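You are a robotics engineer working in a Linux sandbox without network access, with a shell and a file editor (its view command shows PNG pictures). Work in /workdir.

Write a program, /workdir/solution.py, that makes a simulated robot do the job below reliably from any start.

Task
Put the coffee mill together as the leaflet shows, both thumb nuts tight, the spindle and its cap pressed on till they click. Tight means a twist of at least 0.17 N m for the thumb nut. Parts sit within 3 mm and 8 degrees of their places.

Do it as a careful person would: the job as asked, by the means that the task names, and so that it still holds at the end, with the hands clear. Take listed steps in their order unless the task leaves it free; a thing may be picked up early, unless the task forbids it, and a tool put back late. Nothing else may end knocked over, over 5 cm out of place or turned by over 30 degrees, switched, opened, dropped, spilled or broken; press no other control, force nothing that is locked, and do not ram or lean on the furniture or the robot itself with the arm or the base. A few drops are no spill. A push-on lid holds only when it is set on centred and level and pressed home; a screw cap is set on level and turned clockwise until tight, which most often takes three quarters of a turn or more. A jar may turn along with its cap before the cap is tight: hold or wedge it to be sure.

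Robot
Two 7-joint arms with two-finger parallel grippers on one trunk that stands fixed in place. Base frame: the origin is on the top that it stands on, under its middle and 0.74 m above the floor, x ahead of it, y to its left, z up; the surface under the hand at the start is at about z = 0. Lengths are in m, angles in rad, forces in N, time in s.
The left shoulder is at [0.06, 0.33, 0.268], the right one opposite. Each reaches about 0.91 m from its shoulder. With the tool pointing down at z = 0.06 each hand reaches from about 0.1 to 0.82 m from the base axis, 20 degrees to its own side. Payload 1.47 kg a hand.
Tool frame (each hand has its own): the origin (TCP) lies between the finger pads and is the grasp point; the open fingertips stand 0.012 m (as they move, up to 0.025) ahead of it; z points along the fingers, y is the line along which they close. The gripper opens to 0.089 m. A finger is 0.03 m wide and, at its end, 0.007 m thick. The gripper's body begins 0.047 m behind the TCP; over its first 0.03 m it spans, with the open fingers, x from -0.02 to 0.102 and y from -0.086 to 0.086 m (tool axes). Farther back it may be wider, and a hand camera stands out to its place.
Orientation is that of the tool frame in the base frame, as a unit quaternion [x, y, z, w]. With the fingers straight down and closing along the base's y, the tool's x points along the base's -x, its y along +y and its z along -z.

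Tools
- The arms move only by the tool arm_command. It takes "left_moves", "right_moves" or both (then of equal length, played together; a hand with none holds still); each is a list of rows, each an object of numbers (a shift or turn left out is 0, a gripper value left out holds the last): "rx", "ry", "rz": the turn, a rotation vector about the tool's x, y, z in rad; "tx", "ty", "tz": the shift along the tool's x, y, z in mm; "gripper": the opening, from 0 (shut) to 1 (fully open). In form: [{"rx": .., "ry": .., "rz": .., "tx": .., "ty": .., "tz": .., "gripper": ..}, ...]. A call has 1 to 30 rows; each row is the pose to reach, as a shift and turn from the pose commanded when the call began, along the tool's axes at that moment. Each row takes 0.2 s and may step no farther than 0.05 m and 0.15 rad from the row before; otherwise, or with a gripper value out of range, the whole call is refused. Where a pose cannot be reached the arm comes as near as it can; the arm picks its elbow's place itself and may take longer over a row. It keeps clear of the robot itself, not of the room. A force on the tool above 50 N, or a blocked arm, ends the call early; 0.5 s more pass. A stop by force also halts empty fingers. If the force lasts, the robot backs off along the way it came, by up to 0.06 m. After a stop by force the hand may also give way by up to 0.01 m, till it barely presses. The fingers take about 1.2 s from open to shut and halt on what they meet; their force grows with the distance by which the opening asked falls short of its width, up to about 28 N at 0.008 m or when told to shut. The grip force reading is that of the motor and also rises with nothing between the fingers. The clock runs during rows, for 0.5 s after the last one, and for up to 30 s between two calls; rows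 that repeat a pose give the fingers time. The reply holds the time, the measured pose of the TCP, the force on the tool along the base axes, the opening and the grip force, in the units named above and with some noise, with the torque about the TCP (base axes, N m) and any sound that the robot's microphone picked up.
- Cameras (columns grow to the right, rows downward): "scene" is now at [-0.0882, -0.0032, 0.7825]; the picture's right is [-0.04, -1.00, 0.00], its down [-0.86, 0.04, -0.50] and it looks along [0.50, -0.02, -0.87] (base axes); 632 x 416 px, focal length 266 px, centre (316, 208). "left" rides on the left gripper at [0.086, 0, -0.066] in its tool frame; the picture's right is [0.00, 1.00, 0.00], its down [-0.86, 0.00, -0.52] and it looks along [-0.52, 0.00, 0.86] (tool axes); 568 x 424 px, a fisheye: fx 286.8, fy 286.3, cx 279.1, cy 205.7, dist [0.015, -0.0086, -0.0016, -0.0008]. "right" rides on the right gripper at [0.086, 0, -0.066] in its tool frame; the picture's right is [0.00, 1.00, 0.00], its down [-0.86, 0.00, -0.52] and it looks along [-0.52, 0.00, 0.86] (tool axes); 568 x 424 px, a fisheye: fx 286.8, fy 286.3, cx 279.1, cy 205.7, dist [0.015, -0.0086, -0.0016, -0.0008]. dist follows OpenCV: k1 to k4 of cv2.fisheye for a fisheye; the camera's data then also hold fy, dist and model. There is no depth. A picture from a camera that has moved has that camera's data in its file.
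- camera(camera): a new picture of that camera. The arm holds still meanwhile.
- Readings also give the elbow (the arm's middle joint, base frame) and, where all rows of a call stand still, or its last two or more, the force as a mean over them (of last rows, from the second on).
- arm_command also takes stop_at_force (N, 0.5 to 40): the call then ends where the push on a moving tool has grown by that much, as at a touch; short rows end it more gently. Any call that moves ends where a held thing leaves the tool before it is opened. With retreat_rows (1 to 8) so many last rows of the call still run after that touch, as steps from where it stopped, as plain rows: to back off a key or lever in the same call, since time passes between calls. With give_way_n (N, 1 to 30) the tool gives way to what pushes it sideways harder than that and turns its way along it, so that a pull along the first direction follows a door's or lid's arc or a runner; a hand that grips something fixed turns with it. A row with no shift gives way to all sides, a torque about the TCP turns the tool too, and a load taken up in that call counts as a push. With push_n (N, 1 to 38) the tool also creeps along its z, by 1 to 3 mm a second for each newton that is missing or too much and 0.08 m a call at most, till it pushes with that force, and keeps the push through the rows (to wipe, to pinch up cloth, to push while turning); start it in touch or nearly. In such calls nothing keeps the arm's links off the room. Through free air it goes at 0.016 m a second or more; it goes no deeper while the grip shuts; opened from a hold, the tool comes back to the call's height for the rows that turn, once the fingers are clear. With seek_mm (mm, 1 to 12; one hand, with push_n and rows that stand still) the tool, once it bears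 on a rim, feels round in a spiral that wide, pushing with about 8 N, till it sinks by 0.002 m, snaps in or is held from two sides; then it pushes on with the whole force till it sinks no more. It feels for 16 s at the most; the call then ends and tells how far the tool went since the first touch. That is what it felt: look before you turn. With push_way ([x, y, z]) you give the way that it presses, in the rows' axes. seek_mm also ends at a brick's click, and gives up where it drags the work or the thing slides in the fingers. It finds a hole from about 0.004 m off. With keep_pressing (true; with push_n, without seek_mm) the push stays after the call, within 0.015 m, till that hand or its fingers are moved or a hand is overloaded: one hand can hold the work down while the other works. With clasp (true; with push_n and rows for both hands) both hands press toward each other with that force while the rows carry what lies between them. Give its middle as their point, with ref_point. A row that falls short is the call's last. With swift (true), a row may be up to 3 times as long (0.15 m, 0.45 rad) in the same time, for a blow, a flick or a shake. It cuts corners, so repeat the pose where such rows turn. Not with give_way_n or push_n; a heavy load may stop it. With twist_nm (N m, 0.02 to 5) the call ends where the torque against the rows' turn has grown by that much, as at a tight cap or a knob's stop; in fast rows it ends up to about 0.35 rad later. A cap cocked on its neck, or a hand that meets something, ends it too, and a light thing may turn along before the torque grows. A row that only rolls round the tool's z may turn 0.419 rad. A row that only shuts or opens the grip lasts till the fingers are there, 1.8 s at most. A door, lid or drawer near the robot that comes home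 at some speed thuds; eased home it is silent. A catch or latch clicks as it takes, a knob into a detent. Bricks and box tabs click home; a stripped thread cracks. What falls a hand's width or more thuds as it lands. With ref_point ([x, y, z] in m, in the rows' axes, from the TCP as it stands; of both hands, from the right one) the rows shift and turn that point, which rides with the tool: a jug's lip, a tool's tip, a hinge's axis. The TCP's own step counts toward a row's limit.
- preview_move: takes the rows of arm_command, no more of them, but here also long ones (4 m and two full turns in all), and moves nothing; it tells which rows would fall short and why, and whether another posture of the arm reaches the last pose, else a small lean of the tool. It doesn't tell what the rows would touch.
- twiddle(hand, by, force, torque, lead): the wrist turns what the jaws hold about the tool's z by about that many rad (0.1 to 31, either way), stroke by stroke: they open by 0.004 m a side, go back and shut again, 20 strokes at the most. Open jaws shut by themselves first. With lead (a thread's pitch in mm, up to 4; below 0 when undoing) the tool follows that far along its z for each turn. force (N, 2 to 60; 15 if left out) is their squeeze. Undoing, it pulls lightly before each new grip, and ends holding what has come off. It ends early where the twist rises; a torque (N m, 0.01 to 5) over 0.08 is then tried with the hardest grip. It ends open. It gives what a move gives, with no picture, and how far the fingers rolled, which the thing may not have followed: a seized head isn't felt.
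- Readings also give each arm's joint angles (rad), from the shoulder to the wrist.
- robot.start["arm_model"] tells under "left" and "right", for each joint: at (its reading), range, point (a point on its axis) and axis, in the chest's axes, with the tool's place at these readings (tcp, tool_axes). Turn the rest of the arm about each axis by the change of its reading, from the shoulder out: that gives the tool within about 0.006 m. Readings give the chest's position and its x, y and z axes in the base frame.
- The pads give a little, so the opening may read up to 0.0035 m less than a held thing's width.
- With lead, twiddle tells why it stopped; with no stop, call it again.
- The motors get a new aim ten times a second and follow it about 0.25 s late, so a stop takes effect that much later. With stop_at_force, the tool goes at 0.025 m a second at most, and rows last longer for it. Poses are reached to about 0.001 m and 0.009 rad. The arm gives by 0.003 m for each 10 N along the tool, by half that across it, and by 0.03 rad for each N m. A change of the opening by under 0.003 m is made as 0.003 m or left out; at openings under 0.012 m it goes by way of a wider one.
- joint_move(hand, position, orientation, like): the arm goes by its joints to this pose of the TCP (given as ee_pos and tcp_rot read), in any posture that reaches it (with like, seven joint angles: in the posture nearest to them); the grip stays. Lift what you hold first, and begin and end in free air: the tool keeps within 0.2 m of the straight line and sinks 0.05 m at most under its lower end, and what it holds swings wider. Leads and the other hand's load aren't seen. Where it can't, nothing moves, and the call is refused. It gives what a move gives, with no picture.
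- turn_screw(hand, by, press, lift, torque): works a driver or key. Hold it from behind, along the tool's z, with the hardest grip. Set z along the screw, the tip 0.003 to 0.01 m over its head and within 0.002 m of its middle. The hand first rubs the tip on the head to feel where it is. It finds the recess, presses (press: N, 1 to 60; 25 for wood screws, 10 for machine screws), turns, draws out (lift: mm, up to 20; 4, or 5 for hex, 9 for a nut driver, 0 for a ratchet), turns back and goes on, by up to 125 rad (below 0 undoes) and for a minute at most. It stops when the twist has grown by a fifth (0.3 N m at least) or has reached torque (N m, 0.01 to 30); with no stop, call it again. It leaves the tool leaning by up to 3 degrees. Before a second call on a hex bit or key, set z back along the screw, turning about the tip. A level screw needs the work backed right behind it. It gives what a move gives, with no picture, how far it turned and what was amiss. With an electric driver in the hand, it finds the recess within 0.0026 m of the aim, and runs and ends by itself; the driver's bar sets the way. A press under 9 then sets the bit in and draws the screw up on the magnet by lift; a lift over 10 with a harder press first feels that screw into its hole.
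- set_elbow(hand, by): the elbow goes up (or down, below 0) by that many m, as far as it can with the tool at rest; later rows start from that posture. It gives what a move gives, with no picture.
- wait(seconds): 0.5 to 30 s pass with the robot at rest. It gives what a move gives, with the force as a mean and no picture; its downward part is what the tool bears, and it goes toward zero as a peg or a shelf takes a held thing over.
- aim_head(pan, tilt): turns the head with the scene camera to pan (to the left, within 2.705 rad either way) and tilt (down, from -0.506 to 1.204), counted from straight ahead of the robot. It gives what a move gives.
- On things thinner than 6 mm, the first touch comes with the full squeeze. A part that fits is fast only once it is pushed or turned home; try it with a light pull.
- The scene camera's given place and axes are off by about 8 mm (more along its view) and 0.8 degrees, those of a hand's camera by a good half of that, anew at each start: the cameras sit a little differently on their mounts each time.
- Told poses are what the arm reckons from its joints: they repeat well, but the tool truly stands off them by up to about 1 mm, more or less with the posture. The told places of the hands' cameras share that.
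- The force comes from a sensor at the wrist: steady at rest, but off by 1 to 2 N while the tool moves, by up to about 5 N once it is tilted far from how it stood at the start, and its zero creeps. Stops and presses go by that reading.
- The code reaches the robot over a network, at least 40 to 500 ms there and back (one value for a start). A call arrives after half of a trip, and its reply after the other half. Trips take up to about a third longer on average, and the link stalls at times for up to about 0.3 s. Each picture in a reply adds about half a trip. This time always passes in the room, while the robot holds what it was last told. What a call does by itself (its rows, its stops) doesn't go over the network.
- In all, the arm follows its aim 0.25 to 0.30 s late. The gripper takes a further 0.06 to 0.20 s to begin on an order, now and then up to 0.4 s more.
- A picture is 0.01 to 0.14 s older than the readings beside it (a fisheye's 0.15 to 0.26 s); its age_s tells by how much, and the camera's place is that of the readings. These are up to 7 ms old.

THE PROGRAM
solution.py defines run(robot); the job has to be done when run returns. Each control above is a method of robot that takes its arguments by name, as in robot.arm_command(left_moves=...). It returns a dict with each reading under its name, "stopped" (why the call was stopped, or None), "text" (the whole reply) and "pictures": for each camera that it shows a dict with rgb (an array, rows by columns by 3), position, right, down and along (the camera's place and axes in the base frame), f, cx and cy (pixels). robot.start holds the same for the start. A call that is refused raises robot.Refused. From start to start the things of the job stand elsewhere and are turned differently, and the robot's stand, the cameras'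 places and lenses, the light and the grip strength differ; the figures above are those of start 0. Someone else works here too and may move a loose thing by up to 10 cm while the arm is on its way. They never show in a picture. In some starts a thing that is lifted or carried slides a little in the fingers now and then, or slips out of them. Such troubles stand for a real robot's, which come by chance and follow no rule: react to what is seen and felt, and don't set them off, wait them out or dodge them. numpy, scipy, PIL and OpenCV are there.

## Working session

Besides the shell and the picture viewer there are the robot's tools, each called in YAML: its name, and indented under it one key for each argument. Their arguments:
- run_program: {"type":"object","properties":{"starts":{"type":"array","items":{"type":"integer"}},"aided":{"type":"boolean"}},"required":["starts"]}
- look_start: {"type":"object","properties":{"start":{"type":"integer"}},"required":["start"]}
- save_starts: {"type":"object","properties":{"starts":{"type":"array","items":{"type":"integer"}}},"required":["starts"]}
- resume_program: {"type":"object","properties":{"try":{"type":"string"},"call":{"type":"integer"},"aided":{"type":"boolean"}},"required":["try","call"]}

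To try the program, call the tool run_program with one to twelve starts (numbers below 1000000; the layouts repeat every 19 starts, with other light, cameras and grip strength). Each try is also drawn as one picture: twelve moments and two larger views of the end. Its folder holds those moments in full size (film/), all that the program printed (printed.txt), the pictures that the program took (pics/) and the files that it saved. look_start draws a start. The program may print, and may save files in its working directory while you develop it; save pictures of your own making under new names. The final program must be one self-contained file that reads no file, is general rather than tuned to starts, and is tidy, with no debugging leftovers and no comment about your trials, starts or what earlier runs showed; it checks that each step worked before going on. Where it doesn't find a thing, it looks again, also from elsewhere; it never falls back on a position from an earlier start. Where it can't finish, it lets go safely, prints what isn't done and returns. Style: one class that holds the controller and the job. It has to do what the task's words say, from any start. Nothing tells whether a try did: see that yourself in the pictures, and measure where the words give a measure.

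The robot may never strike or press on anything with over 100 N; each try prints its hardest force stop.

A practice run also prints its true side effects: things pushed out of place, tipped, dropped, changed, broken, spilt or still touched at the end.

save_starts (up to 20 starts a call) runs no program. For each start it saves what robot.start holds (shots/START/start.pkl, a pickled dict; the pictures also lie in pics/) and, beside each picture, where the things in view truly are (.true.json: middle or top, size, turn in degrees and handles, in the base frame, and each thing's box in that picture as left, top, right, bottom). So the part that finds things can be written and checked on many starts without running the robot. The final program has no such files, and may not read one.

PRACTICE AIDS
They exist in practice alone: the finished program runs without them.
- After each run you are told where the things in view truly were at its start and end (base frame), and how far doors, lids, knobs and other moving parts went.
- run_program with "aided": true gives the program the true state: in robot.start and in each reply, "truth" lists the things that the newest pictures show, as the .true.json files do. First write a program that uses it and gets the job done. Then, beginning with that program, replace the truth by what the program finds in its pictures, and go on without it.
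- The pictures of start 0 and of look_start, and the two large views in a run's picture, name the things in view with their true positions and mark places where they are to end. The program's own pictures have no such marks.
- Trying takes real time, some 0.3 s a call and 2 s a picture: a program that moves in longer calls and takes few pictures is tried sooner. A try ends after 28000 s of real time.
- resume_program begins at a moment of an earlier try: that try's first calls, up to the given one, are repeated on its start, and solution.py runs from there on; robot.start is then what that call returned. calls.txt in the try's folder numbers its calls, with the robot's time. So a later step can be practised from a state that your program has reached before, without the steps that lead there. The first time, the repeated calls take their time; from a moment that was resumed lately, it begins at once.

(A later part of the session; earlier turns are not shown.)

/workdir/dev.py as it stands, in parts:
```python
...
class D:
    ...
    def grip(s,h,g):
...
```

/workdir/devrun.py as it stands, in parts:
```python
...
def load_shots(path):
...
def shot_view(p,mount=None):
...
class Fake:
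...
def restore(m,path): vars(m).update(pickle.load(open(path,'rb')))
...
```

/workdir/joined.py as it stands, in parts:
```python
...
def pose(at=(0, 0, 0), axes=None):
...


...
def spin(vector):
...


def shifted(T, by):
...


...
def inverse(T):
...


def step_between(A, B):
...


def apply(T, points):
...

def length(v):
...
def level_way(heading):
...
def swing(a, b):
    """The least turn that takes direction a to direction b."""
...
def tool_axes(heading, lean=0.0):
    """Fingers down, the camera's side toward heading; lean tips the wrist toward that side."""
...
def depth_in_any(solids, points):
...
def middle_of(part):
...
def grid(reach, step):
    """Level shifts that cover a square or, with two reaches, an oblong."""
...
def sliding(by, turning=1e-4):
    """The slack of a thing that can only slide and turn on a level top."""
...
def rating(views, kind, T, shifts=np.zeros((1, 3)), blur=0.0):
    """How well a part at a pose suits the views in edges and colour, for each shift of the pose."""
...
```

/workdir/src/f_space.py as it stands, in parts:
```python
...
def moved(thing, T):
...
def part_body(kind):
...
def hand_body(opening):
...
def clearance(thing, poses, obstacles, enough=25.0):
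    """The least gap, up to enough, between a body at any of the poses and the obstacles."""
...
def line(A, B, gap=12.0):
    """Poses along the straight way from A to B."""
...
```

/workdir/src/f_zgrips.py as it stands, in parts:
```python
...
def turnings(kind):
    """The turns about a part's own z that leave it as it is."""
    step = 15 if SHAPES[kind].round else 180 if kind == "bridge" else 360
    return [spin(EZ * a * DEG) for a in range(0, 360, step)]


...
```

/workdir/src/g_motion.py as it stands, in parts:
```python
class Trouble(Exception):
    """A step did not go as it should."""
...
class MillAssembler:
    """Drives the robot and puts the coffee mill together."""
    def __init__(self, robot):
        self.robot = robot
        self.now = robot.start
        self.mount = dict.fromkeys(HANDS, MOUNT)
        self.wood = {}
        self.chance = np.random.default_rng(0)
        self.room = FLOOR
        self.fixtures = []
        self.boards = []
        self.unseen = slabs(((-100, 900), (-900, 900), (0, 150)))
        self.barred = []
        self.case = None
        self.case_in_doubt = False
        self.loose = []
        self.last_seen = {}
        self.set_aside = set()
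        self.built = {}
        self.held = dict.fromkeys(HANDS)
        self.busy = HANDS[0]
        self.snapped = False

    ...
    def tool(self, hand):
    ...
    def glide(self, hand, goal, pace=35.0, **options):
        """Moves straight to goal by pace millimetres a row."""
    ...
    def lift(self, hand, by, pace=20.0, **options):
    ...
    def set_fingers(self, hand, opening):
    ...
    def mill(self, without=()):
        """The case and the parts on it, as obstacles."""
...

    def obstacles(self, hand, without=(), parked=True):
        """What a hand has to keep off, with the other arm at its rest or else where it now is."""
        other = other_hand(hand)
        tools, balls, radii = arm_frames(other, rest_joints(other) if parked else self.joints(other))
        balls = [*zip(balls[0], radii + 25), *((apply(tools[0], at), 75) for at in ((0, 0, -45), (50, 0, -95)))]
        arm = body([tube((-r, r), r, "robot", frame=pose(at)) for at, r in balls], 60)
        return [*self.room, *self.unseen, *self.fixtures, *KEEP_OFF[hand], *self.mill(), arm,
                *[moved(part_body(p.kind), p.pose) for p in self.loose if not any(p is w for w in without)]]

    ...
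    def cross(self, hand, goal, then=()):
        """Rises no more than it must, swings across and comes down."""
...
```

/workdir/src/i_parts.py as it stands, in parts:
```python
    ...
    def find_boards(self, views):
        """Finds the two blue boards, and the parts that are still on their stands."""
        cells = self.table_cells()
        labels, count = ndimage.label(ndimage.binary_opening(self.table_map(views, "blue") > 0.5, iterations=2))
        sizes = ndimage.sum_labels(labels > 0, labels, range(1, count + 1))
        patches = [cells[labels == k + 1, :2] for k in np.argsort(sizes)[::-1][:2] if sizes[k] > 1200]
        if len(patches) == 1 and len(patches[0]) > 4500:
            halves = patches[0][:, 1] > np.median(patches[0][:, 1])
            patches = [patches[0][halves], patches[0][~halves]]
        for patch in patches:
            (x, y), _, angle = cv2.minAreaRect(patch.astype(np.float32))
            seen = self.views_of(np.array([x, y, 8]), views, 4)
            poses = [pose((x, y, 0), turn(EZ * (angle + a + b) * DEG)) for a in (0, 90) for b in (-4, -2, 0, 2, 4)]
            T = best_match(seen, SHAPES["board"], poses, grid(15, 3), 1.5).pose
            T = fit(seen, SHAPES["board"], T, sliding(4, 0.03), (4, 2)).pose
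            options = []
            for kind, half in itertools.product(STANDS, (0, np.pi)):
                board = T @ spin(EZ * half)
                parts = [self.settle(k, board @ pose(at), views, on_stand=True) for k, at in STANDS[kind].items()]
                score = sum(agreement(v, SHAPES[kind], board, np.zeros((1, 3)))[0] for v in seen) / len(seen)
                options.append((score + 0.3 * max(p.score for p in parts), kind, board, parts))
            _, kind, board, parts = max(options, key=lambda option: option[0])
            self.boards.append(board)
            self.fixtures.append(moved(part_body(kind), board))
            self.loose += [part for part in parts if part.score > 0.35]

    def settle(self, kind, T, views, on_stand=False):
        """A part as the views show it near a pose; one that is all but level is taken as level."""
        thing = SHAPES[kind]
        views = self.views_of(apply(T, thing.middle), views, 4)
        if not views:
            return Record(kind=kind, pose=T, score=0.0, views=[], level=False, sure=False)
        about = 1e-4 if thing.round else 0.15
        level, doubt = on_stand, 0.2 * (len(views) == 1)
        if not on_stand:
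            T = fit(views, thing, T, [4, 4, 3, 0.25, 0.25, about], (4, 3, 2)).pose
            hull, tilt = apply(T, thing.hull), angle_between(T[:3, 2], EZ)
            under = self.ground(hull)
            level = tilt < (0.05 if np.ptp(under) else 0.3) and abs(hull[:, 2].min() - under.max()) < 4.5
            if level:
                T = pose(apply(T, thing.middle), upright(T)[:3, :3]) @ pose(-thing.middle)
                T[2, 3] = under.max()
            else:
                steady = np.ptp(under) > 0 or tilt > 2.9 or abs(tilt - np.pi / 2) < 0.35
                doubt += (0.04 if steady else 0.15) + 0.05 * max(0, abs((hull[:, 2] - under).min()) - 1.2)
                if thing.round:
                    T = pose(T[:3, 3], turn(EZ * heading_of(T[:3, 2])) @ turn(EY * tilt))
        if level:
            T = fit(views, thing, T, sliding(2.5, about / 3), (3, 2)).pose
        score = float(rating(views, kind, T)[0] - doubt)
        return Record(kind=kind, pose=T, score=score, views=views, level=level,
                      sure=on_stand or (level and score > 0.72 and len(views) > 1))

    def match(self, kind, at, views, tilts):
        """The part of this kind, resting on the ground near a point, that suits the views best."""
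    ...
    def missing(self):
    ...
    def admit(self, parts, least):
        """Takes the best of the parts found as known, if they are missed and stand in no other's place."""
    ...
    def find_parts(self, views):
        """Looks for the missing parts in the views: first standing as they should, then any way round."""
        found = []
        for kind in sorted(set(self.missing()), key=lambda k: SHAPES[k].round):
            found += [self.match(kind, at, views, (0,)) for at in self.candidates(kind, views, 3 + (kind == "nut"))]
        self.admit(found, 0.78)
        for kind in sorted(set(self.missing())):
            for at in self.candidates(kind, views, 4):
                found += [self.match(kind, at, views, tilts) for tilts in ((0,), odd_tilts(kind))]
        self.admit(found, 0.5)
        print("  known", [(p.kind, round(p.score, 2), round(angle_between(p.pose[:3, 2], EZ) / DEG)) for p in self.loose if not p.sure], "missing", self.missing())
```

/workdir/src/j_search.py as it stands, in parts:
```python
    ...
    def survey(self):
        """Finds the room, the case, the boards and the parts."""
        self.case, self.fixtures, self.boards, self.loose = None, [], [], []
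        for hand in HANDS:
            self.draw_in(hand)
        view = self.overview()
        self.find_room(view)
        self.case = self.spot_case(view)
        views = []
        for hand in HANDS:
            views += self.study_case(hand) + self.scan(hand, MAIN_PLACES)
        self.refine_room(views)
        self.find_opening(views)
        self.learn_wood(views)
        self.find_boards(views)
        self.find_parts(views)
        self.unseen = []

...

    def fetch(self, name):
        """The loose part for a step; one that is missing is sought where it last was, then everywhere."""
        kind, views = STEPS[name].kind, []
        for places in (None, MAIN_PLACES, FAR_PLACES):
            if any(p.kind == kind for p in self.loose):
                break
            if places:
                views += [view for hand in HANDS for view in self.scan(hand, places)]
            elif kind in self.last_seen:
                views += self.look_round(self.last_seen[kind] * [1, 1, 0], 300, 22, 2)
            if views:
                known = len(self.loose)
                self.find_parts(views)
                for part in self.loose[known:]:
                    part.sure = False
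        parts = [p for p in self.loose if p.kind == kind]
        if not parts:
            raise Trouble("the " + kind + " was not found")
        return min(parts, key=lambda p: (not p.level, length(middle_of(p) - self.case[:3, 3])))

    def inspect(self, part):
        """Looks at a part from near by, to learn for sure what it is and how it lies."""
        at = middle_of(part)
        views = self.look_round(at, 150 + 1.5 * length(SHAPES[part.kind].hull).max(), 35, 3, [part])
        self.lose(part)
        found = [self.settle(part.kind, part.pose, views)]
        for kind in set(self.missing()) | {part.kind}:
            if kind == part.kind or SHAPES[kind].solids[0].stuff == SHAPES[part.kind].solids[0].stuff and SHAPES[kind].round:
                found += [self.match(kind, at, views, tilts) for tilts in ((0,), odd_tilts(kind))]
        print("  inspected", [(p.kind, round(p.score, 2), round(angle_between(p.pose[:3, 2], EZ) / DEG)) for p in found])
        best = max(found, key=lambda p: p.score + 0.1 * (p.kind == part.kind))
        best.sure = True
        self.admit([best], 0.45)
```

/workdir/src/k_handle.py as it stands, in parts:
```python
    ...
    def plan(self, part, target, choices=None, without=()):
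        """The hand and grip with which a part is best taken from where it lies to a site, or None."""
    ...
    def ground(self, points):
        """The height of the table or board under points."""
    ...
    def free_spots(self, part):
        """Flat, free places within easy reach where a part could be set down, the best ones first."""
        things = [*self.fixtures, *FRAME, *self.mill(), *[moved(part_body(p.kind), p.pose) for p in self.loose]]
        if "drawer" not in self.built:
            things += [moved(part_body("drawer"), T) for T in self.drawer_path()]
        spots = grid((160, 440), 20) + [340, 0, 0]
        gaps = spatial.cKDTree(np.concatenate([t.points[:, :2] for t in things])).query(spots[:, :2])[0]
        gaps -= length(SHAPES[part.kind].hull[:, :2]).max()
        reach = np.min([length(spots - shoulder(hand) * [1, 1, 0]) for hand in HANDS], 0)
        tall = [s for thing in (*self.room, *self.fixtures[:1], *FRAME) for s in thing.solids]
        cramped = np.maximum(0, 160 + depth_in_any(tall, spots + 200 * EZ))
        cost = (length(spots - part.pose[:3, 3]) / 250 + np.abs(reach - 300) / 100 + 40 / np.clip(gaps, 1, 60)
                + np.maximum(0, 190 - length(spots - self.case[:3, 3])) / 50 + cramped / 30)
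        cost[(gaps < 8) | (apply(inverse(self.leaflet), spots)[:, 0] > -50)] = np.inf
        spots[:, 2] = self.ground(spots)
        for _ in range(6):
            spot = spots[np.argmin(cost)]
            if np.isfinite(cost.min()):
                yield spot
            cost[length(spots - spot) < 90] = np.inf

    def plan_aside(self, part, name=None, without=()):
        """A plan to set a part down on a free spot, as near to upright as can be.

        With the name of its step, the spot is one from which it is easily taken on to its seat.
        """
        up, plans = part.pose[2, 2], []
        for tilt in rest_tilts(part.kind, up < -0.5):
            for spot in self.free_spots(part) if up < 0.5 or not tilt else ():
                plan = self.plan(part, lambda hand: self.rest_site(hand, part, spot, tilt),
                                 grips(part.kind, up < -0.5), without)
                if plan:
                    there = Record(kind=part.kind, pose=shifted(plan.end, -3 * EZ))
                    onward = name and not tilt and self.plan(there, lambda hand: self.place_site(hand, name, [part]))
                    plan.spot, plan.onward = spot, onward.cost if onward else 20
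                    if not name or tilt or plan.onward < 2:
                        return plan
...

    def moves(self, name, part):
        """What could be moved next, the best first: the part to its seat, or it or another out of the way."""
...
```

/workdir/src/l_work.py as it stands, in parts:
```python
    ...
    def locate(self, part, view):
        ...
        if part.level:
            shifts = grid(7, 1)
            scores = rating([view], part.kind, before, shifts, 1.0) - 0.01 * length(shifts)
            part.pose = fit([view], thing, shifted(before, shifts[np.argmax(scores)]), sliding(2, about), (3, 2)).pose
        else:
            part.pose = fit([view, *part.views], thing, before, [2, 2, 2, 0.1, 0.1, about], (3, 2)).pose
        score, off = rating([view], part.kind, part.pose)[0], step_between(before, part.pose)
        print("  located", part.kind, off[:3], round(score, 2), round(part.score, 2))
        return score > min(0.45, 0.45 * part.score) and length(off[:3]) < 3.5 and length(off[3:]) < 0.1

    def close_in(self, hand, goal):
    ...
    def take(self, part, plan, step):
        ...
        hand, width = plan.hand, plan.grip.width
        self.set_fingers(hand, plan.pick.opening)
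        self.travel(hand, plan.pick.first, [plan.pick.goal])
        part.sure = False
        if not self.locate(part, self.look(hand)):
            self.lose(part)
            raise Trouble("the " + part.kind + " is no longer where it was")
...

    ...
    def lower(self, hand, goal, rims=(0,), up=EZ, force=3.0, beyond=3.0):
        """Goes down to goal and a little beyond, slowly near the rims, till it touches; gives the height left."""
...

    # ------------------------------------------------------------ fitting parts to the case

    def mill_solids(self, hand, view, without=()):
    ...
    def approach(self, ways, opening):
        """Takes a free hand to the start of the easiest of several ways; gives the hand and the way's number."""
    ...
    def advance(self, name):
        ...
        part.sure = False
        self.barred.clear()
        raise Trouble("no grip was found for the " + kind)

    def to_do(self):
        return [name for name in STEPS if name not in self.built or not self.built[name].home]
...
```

```bash
cd /workdir && grep -n -A6 '^def grid' src/*.py && python - <<'E'
def sub(f,a,b,n=1):
    s=open('src/'+f).read(); assert s.count(a)==1,(f,a,s.count(a))
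    open('src/'+f,'w').write(s.replace(a,b))
# stands, doubts
sub('g_motion.py','''        self.boards = []
''','''        self.boards = []
        self.stands = []
''')
sub('g_motion.py','''        self.set_aside = set()
''','''        self.doubts = []
        self.set_aside = set()
''')
sub('j_search.py','self.case, self.fixtures, self.boards, self.loose = None, [], [], []','self.case, self.fixtures, self.boards, self.stands, self.loose = None, [], [], [], []')
sub('i_parts.py','''            self.loose += [part for part in parts if part.score > 0.35]
''','''            self.stands += [(k, board @ pose(at)) for k, at in STANDS[kind].items()]
            self.loose += [part for part in parts if part.score > 0.5]

    def on_stands(self, kinds, views):
        """Parts of these kinds as they would be if they were on their stands."""
        return [self.settle(kind, T, views, on_stand=True) for kind, T in self.stands if kind in kinds]

    def rested(self, kind, T):
        """A pose that is all but resting on flat ground, made to rest on it."""
        thing, axis = SHAPES[kind], T[:3, 2]
        if np.ptp(self.ground(apply(T, thing.hull))):
            return T
        if abs(axis[2]) < 0.08 and kind != "grip":
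            T = pose(apply(T, thing.middle), swing(axis, axis * [1, 1, 0]) @ T[:3, :3]) @ pose(-thing.middle)
        hull = apply(T, thing.hull)
        gap = hull[:, 2].min() - self.ground(hull[0])
        return shifted(T, -gap * EZ) if abs(gap) < 4.5 else T
''')
sub('i_parts.py','level, doubt = on_stand, 0.2 * (len(views) == 1)','level, doubt = on_stand, 0.2 * (len(views) == 1) - 0.15 * on_stand')
sub('i_parts.py','''            T = fit(views, thing, T, sliding(2.5, about / 3), (3, 2)).pose
        score = float(rating(views, kind, T)[0] - doubt)
        return Record(kind=kind, pose=T, score=score, views=views, level=level,
''','''            T = fit(views, thing, T, sliding(2.5, about / 3), (3, 2)).pose
        score = float(rating(views, kind, T)[0] - doubt)
        score -= 0.2 * sum(k == kind and length(at - apply(T, thing.middle)) < 25 for k, at in self.doubts)
        return Record(kind=kind, pose=T if level else self.rested(kind, T), score=score, views=views, level=level,
''')
sub('i_parts.py','''        self.admit(found, 0.78)
''','''        self.admit(found, 0.78)
        found += self.on_stands(self.missing(), views)
''')
sub('j_search.py','''        found = [self.settle(part.kind, part.pose, views)]
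''','''        found = [self.settle(part.kind, part.pose, views), *self.on_stands([part.kind], views)]
''')
sub('j_search.py','''        self.admit([best], 0.45)''','''        self.admit([best], 0.45)
        if best.score <= 0.45:
            self.doubt(part)''')
sub('j_search.py','''    def fetch(self, name):''','''    def doubt(self, part):
        """Makes it less likely that what was taken for a part is taken for it again."""
        self.doubts.append((part.kind, middle_of(part)))
        part.sure = False

    def fetch(self, name):''')
sub('j_search.py','''        if not parts:
''','''        if not parts:
            self.doubts.clear()
''')
sub('l_work.py','''            shifts = grid(7, 1)
''','''            shifts = grid(1 if part.kind == "spindle" else 3, 1)
''')
sub('l_work.py','''            part.pose = fit([view, *part.views], thing, before, [2, 2, 2, 0.1, 0.1, about], (3, 2)).pose
        score, off = rating([view], part.kind, part.pose)[0], step_between(before, part.pose)
''','''            part.pose = fit([view, *part.views], thing, before, [2, 2, 2, 0.1, 0.1, about], (3, 2)).pose
        score = rating([view], part.kind, part.pose)[0]
        part.pose = part.pose if part.level else self.rested(part.kind, part.pose)
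        off = step_between(before, part.pose)
''')
sub('l_work.py','''            self.set_fingers(hand, plan.pick.opening)
            raise Trouble("the fingers''','''            self.set_fingers(hand, plan.pick.opening)
            self.doubt(part)
            raise Trouble("the fingers''')
sub('l_work.py','''        part.sure = False
        self.barred.clear()
        raise Trouble("no grip was found for the " + kind)''','''        self.barred.clear()
        if part.score < 0.6 or not self.drag_out(part):
            self.doubt(part)
            raise Trouble("no grip was found for the " + kind)''')
sub('l_work.py','''    # ------------------------------------------------------------ fitting parts to the case
''','''    def drag_out(self, part):
        """Draws a part that no grip gets at into the open, under the shut fingertips; tells whether it could."""
        things, hull = self.things([part]), apply(part.pose, SHAPES[part.kind].hull)
        top = hull[hull[:, 2] > hull[:, 2].max() - 1].mean(0)
        touches = []
        for heading, lean in itertools.product(range(0, 360, 30), (0, 20, -20, 35)):
            axes = tool_axes(heading * DEG, lean * DEG)
            points = hand_body(0).points @ axes.T
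            touches.append(pose(top - points[points[:, 2] < points[:, 2].min() + 0.5].mean(0), axes))
        touches = [T for T in touches if clearance(hand_body(0), line(T, shifted(T, 45 * EZ)), things, 2) >= 2]
        for shift in self.drags(part)[:8]:
            free = [T for T in touches if clearance(hand_body(0), line(T, shifted(T, shift)), things, 2) >= 2]
            with suppress(NoWay):
                hand, k = self.approach([[shifted(T, by) for by in (45 * EZ, 10 * EZ, shift)] for T in free], 0)
                part.sure = False
                if self.lower(hand, free[k], (0, 4), beyond=5) > -4.5:
                    self.lift(hand, -2, 1)
                    self.glide(hand, shifted(self.tool(hand), shift), 5, stop_at_force=12)
                    part.pose = shifted(part.pose, (self.tool(hand) - free[k])[:3, 3] * [1, 1, 0])
                print("  dragged", shift, self.tool(hand)[:3, 3] - free[k][:3, 3])
                self.lift(hand, 45)
                return True
        return False

    # ------------------------------------------------------------ fitting parts to the case
''')
sub('k_handle.py','''        things = [*self.fixtures, *FRAME, *self.mill(), *[moved(part_body(p.kind), p.pose) for p in self.loose]]
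''','''        things, thing = self.things(), SHAPES[part.kind]
''')
sub('k_handle.py','gaps -= length(SHAPES[part.kind].hull[:, :2]).max()','gaps -= length(thing.hull - thing.middle).max()')
sub('k_handle.py','tall = [s for thing in (*self.room, *self.fixtures[:1], *FRAME) for s in thing.solids]','tall = [s for t in (*self.room, *self.fixtures[:1], *FRAME) for s in t.solids]')
sub('k_handle.py','''    def plan_aside(''','''    def drags(self, part):
        """Shifts by which a part could slide into the open, the best ones first; it is not to roll."""
        things, own = self.things([part]), part_body(part.kind)
        rims = np.concatenate([t.points for t in things])
        rims = spatial.cKDTree(rims[rims[:, 2] > apply(part.pose, own.points)[:, 2].min() + 3, :2])
        solids = [s for t in (*things, *self.room[1:]) for s in t.solids]
        raised, found = shifted(part.pose, 2 * EZ), []
        least = min(clearance(own, [raised], things, 1), 0) - 1
        for heading, distance in itertools.product(range(0, 360, 10), (25, 50, 75, 100)):
            way = level_way(heading * DEG)
            if clearance(own, line(raised, shifted(raised, distance * way), 8), things, 1) > least:
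                end = middle_of(part) + distance * way
                room = min(rims.query(end[:2])[0] / 35, 1) + min(-depth_in_any(solids, end + 65 * EZ) / 100, 1)
                rolling = abs(np.cross(part.pose[:3, 2], way)[2])
                found.append((distance / 400 + 0.5 * rolling - room, distance * way))
        return [shift for _, shift in sorted(found, key=lambda item: item[0])]

    def plan_aside(''')
sub('g_motion.py','''    def obstacles(self, hand,''','''    def loose_bodies(self, without=()):
        return [moved(part_body(p.kind), p.pose) for p in self.loose if not any(p is w for w in without)]

    def things(self, without=()):
        """All that stands on the table."""
        return [*self.fixtures, *FRAME, *self.mill(), *self.loose_bodies(without)]

    def obstacles(self, hand,''')
sub('g_motion.py','''        return [*self.room, *self.unseen, *self.fixtures, *KEEP_OFF[hand], *self.mill(), arm,
                *[moved(part_body(p.kind), p.pose) for p in self.loose if not any(p is w for w in without)]]''','''        return [*self.room, *self.unseen, *self.fixtures, *KEEP_OFF[hand], *self.mill(), arm,
                *self.loose_bodies(without)]''')
sub('g_motion.py','''        things = [*self.fixtures, *FRAME, *self.mill(),
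                  *[moved(part_body(p.kind), p.pose) for p in self.loose if not any(p is s for s in subject)]]
        screens = [s for thing in things for s in thing.solids''','''        screens = [s for thing in self.things(subject) for s in thing.solids''')
sub('f_zgrips.py','''    """The turns about a part's own z that leave it as it is."""
    step = 15 if SHAPES[kind].round else 180 if kind == "bridge" else 360
    return [spin(EZ * a * DEG) for a in range(0, 360, step)]''','''    """The turns that leave a part as it is: about its own z and, for the plain rod, end over end."""
    step, middle = 15 if SHAPES[kind].round else 180 if kind == "bridge" else 360, pose(SHAPES[kind].middle)
    flips = [middle @ spin(EY * a) @ inverse(middle) for a in ((0, np.pi) if kind == "spindle" else (0,))]
    return [flip @ spin(EZ * a * DEG) for flip in flips for a in range(0, 360, step)]''')
E
cat > t_oa.py <<'E'
from t_flip import *
for run,name in (('023_start3','cone'),('023_start6','spindle'),('023_start7','spindle')):
    S=load_shots('runs/'+run); m=MillAssembler(Fake(S[-1]['now'])); restore(m,f'runs/{run}/state_{name}.pkl')
    part=[p for p in m.loose if p.kind==name][0]
    P=[p for p in S if p['hand']!='scene'][-3:]; views=[shot_view(p,p['ctx']['mount']) for p in P]
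    for v in views: v.wood=m.wood[v.hand]
    t=[t for t in P[-1]['truth'] if NAMES.get(t['name'])==name][0]
    m.loose=[p for p in m.loose if p is not part]; part=m.match(name,1000*np.array(t['centre']),views,(90,)); m.loose.append(part); part.sure=True
    print(run,t['centre'],middle_of(part),part.pose[:3,2],part.score); t0=time.time()
    mv,p,final=next((x for x in m.moves(name,part) if x[1]),(part,None,None))
    print('  ',p and (mv.kind,final,p.hand,p.grip.lean,p.cost),round(time.time()-t0)); t0=time.time()
    print('  ',np.array(m.drags(part)[:8]).round().tolist(),round(time.time()-t0))
E
timeout 570 python t_oa.py
```

```text
src/d_vision.py:64:def grid(reach, step):
src/d_vision.py-65-    """Level shifts that cover a square or, with two reaches, an oblong."""
src/d_vision.py-66-    x, y = (np.arange(-int(r / step), int(r / step) + 1) * step for r in np.broadcast_to(reach, 2))
src/d_vision.py-67-    return np.stack(np.meshgrid(x, y, [0.0]), -1).reshape(-1, 3)
src/d_vision.py-68-
src/d_vision.py-69-
src/d_vision.py-70-def project_shifted(view, points, shifts):
023_start3 [0.393, 0.306, 0.02] [392.51 305.15  20.01] [-0.19 -0.96 -0.22] 0.6145153731792842
   ('cone', 'cone', 'left', -90, np.float64(5.911753388726769)) 10
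   [[4.0, 25.0, 0.0], [9.0, 49.0, 0.0], [9.0, 23.0, 0.0], [0.0, 25.0, 0.0], [13.0, 74.0, 0.0], [17.0, 47.0, 0.0], [0.0, 50.0, 0.0], [13.0, 22.0, 0.0]] 0
023_start6 [0.506, 0.136, 0.004] [506.12 135.92   3.8 ] [-0.27 -0.96  0.  ] 0.8530657491942438
   None 58
   [[-34.0, -94.0, 0.0], [-26.0, -70.0, 0.0], [-17.0, -47.0, 0.0], [-9.0, -23.0, 0.0], [-13.0, -22.0, 0.0], [-4.0, -25.0, 0.0], [-25.0, -43.0, 0.0], [-9.0, -49.0, 0.0]] 0
023_start7 [0.503, 0.216, 0.004] [502.46 216.02   3.8 ] [-0.14 -0.99  0.  ] 0.8175410303460319
   None 64
   [[-4.0, -25.0, 0.0], [-34.0, -94.0, 0.0], [-9.0, -49.0, 0.0], [-17.0, -47.0, 0.0], [-9.0, -23.0, 0.0], [-26.0, -70.0, 0.0], [-13.0, -74.0, 0.0], [-17.0, -98.0, 0.0]] 0
```

```bash
cd /workdir && ls && wc -l src/*.py && cat lib.py && cat dev_full.py && cat devrun.py
```

```text
__pycache__
camlib.py
dev.py
dev_full.py
devrun.py
dimfit.py
gfit.py
joined.py
layouts.pkl
lg.sh
lib.py
mklay.py
pics
runs
shots
solution.py
src
src_bak1
src_bak2
start0
sv.py
t_b2.py
t_bias.py
t_bias2.py
t_board.py
t_c.py
t_cal.py
t_cal2.py
t_case.py
t_col.py
t_cov.py
t_crank.py
t_det.py
t_dims.py
t_dims2.py
t_end.py
t_flip.py
t_flip2.py
t_flip3.py
t_grip.py
t_h.py
t_h2.py
t_h3.py
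t_ik.py
t_keep.py
t_l2.py
t_leaf.py
t_ly.py
t_map.py
t_mast.py
t_oa.py
t_open.py
t_p.py
t_park.py
t_plan.py
t_r.py
t_rel.py
t_ring.py
t_scene.py
t_sl.py
t_sp.py
t_st.py
t_v.py
t_wall.py
t_why.py
t_why2.py
t_x.py
tl.py
v
   100 src/a_head.py
   120 src/b_shapes.py
   108 src/c_parts.py
   160 src/d_vision.py
    64 src/d_zcolour.py
   109 src/e_arm.py
   118 src/f_space.py
    46 src/f_zgrips.py
   311 src/g_motion.py
   123 src/h_find.py
   196 src/i_parts.py
    82 src/j_search.py
   175 src/k_handle.py
   472 src/l_work.py
  2184 total
import glob as _g, os as _o, linecache as _l
_src='\n\n'.join(open(_f).read().rstrip('\n')+'\n' for _f in sorted(_g.glob('/workdir/src/[a-y]_*.py')))
_name='/workdir/joined.py'
if not _o.path.exists(_name) or open(_name).read()!=_src: open(_name,'w').write(_src)
exec(compile(_src, _name, 'exec'), globals())
import pickle, json, time
NAMES={'coffee mill case':'case','grounds box':'drawer','cone burr':'cone','ring burr':'ring','burr spring':'spring','thrust washer':'washer','copper hopper':'hopper','bridge bar':'bridge','grind collar':'collar','crank arm':'crank','crank grip':'grip','mill spindle':'spindle','thumb nut':'nut','spindle cap':'cap'}
def truth_pose(t):
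    n=NAMES[t['name']]; R=turn(EZ*(t['yaw']+90*(n=='drawer'))*DEG)
    return pose(1000*np.array(t['centre'])-R@SHAPES[n].middle,R)
def crop(view,t,half,n=400,gain=1.4,things=(),raw=None):
    t=np.array(t,float); e=view.camera[:3,3]; a=unit(t-e)
    r=np.cross(a,EZ) if abs(a[2])<0.97 else -view.camera[:3,0]; r=unit(r-a*(r@a)); dn=np.cross(a,r)
    g=(np.arange(n)+.5)/n*2*half-half
    im=cv2.remap(view.rgb,project(view,t+g[None,:,None]*r+g[:,None,None]*dn).astype(np.float32),None,cv2.INTER_CUBIC)
    im=np.ascontiguousarray((255*np.clip(im/255.*gain,0,1)**0.8).astype(np.uint8))
    for k,(th,T) in enumerate(things):
        Y=traces(view,th,T).points-e; Y=Y*(((t-e)@a)/(Y@a))[:,None]+e-t
        for u,v in zip((Y@r+half)/(2*half)*n-.5,(Y@dn+half)/(2*half)*n-.5):
            cv2.circle(im,(int(u*8),int(v*8)),8,[(255,0,255),(0,255,0),(0,255,255)][k%3],-1,cv2.LINE_AA,3)
    return im
def save(name,ims,cols):
    h,w=ims[0].shape[:2]; rows=-(-len(ims)//cols); M=np.zeros((rows*h,cols*w,3),np.uint8)
    for i,im in enumerate(ims): M[i//cols*h:i//cols*h+h,i%cols*w:i%cols*w+w]=im
    cv2.imwrite(name,M[...,::-1])
np.set_printoptions(precision=2,suppress=True,linewidth=170)
import os; os.environ['OPENBLAS_NUM_THREADS']='1'
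import sys; sys.path.insert(0,'/workdir')
from devrun import *
import contextlib
RESUME=None
STOP=None
DROPS=None
class Stop(Exception): pass
def run(robot):
    rec=Rec(robot); m=rec.m=MillAssembler(rec); t0=time.process_time(); last='ended'
    work=MillAssembler.work_on
    def hooked(self,name):
        if not self.unseen and name!=rec.tag and not any(self.held.values()):
            rec.tag=name; checkpoint(m,rec,name)
            if name==STOP: raise Stop()
        work(self,name)
    MillAssembler.work_on=hooked
    take=MillAssembler.take; rng=np.random.default_rng(start_no()); todo=list(DROPS or [])
    def dropping(self,part,plan,step):
        take(self,part,plan,step)
        if step in todo:
            todo.remove(step); hand=plan.hand; held=self.held[hand]
            self.lift(hand,rng.uniform(30,90)); self.glide(hand,self.tool(hand)@spin(EY*rng.choice([-1,1])*rng.uniform(10,30)*DEG))
            self.held[hand]=None; self.last_seen[held.kind]=self.tool(hand)[:3,3]; self.set_fingers(hand,held.grip.width+12)
            raise Trouble('TEST DROP of the '+held.kind)
    MillAssembler.take=dropping
    insp=MillAssembler.inspect
    def inspecting(self,part):
        insp(self,part)
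        for t in getattr(rec,'latest',[]):
            if NAMES.get(t['name'])==part.kind: print('    TRUE',part.kind,t['centre'],'tilt',t['tilt'],'| believed',[middle_of(p).round(1).tolist() for p in self.loose if p.kind==part.kind])
    MillAssembler.inspect=inspecting
    with contextlib.redirect_stdout(rec.log):
      try:
        if RESUME: restore(m,'/workdir/runs/'+RESUME)
        else: rec.tag='survey'
        m.assemble()
      except Stop: last='stopped'
      except Exception as e: print(traceback.format_exc()); last=f'FAILED at {rec.tag}: {e!r}'
    rec.log.flush()
    text=open('log.txt').read()
    print(last,'todo',m.to_do()[:1],'cpu',round(time.process_time()-t0),'troubles',text.count('TROUBLE'),'pokes',text.count('  poke'),'pops',text.count('pop'),'thuds',text.count('thud'))
    rec.save()
from lib import *
import traceback
class Rec:
    """wraps a robot: logs calls, keeps pictures with the readings"""
    def __init__(s,robot): s._r=robot; s.start=robot.start; s.Refused=robot.Refused; s.last=robot.start; s.shots=[]; s.n=0; s.truth={}; s.log=open('log.txt','w'); s.tag=''; s._t(robot.start)
    def _t(s,r):
        if r.get('truth'): s.latest=r['truth']
    def __getattr__(s,name):
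        def f(**k):
            try: r=getattr(s._r,name)(**k)
            except s.Refused as e:
                print('REFUSED',name,str(e)[:200],file=s.log,flush=True); raise
            s.n+=1; s._t(r)
            if 'left_ee_pos' in r: s.last=r
            h=k.get('hand') or k.get('camera') or ('left' if 'left_moves' in k else 'right' if 'right_moves' in k else None)
            if name=='camera':
                p=dict(r['pictures'][k['camera']]); p.update(hand=k['camera'],now={a:b for a,b in s.last.items() if a not in('pictures','text','truth')},truth=r.get('truth'),n=s.n,tag=s.tag)
                p['png']=cv2.imencode('.png',p.pop('rgb'))[1]
                s.shots.append(p); print(s.n,'camera',h,'shot',len(s.shots)-1,file=s.log,flush=True)
                m=s.__dict__.get('m')
                if m is not None and h!='scene':
                    import copy
                    p['ctx']=copy.deepcopy(dict(held={a:b and Record(**{**vars(b),'view':None}) for a,b in m.held.items()},case=m.case,built=m.built,mount=m.mount,wood=m.wood))
                    if m.held[h] and r.get('truth'):
                        k=m.held[h].kind; T=m.tool(h); want=apply(m.held[h].hold,SHAPES[k].middle)
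                        for t in r['truth']:
                            c=apply(inverse(T),1000*np.array(t['centre']))
                            if NAMES.get(t['name'])==k and length(c-want)<40: print('    TRUE hold',k,c-want,'tilt',t['tilt'],round(angle_between((T@m.held[h].hold)[:3,2],EZ)/DEG,1),'SLID' if length((c-want)[[0,2]])>2.5 else '',file=s.log,flush=True)
            elif name!='wait' and h:
                ex=[l for l in r['text'].split('\n') if not l.startswith(('left_','right_','chest','head','time_s','right joints','left joints'))]
                opt={a:b for a,b in k.items() if not a.endswith('_moves') and a not in('hand','position','orientation','like')}
                if h+'_moves' in k: opt['rows']=len(k[h+'_moves']); opt['last']={a:round(b,2) for a,b in k[h+'_moves'][-1].items() if abs(b)>.005 or a=='gripper'}
                if 'left_ee_pos' in r: print(s.n,f"t={r['time_s']}",name,h,opt,'p',np.round(np.array(r[h+'_ee_pos'])*1000,1).tolist(),'F',r[h+'_ft_force'],'M',r[h+'_moment'],'o',round(r[h+'_opening']*1000,1),'g',r[h+'_gripper_force'],' '.join(ex)[:400],file=s.log,flush=True)
                else: print(s.n,name,h,r['text'][:300],file=s.log,flush=True)
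            return r
        return f
    def save(s):
        pickle.dump(s.shots,open('shots.pkl','wb'))
def load_shots(path):
    S=pickle.load(open(path+'/shots.pkl','rb'))
    for p in S:
        if 'png' in p: p['rgb']=cv2.imdecode(p['png'],1)
    return S
def shot_view(p,mount=None):
    h=p['hand']; v=make_view(p,h)
    if h=='scene': v.camera=v.told; return v
    n=p['now']; v.tool=pose(1000*np.array(n[h+'_ee_pos']),Rotation.from_quat(n[h+'_tcp_rot']).as_matrix())
    v.camera=v.tool@(MOUNT if mount is None else mount[h]); v.blinds=placed(gripper(round(1000*n[h+'_opening'])),v.tool); del v.blinds[1:5]
    return v
class Fake:
    class Refused(Exception): pass
    def __init__(s,st): s.start=st
LAY=pickle.load(open('/workdir/layouts.pkl','rb'))
def lay(s,name): return [t for t in LAY[s%19] if NAMES.get(t['name'],t['name'])==name]
def truth_part(t):
    n=NAMES[t['name']]
    return Record(kind=n,pose=truth_pose(t),tilt=t['tilt'],views=[])
def truth_world(m,s):
    L=LAY[s%19]
    m.loose=[truth_part(t) for t in L if t['name'] in NAMES and 'case' not in t['name']]
    g=lambda k:[p for p in m.loose if p.kind==k][0].pose
    R=turn(EZ*heading_of(g('bridge')[:3,0])); A=pose(g('bridge')[:3,3]*[1,1,0]-R@[-45,80,0],R)
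    a=heading_of(g('spindle')[:3,3]-g('washer')[:3,3])-np.arctan2(150,85); R=turn(EZ*a); B=pose(g('spindle')[:3,3]*[1,1,0]-R@[80,80,0],R)
    m.fixtures+=[moved(part_body('crank board'),A),moved(part_body('burr board'),B)]; m.unseen=[]; m.boards=[A,B]
def checkpoint(m,rec,name):
    st={k:v for k,v in vars(m).items() if k not in('robot','now')}
    st['loose']=[Record(**{**vars(p),'views':[],'sure':p.sure and p.level}) for p in m.loose]
    pickle.dump(st,open(f'state_{name.replace(" ","_")}.pkl','wb')); print('--- checkpoint',name,'after call',rec.n,'t',m.now['time_s'],file=rec.log,flush=True)
def restore(m,path): vars(m).update(pickle.load(open(path,'rb')))
def start_no():
    import os,re; return int(re.search(r'start(\d+)',os.getcwd()).group(1))
def fix_opening(m,s):
    if m.case[:3,0]@truth_pose(lay(s,'case')[0])[:3,0]<0: m.case=m.case@spin(EZ*np.pi)
```

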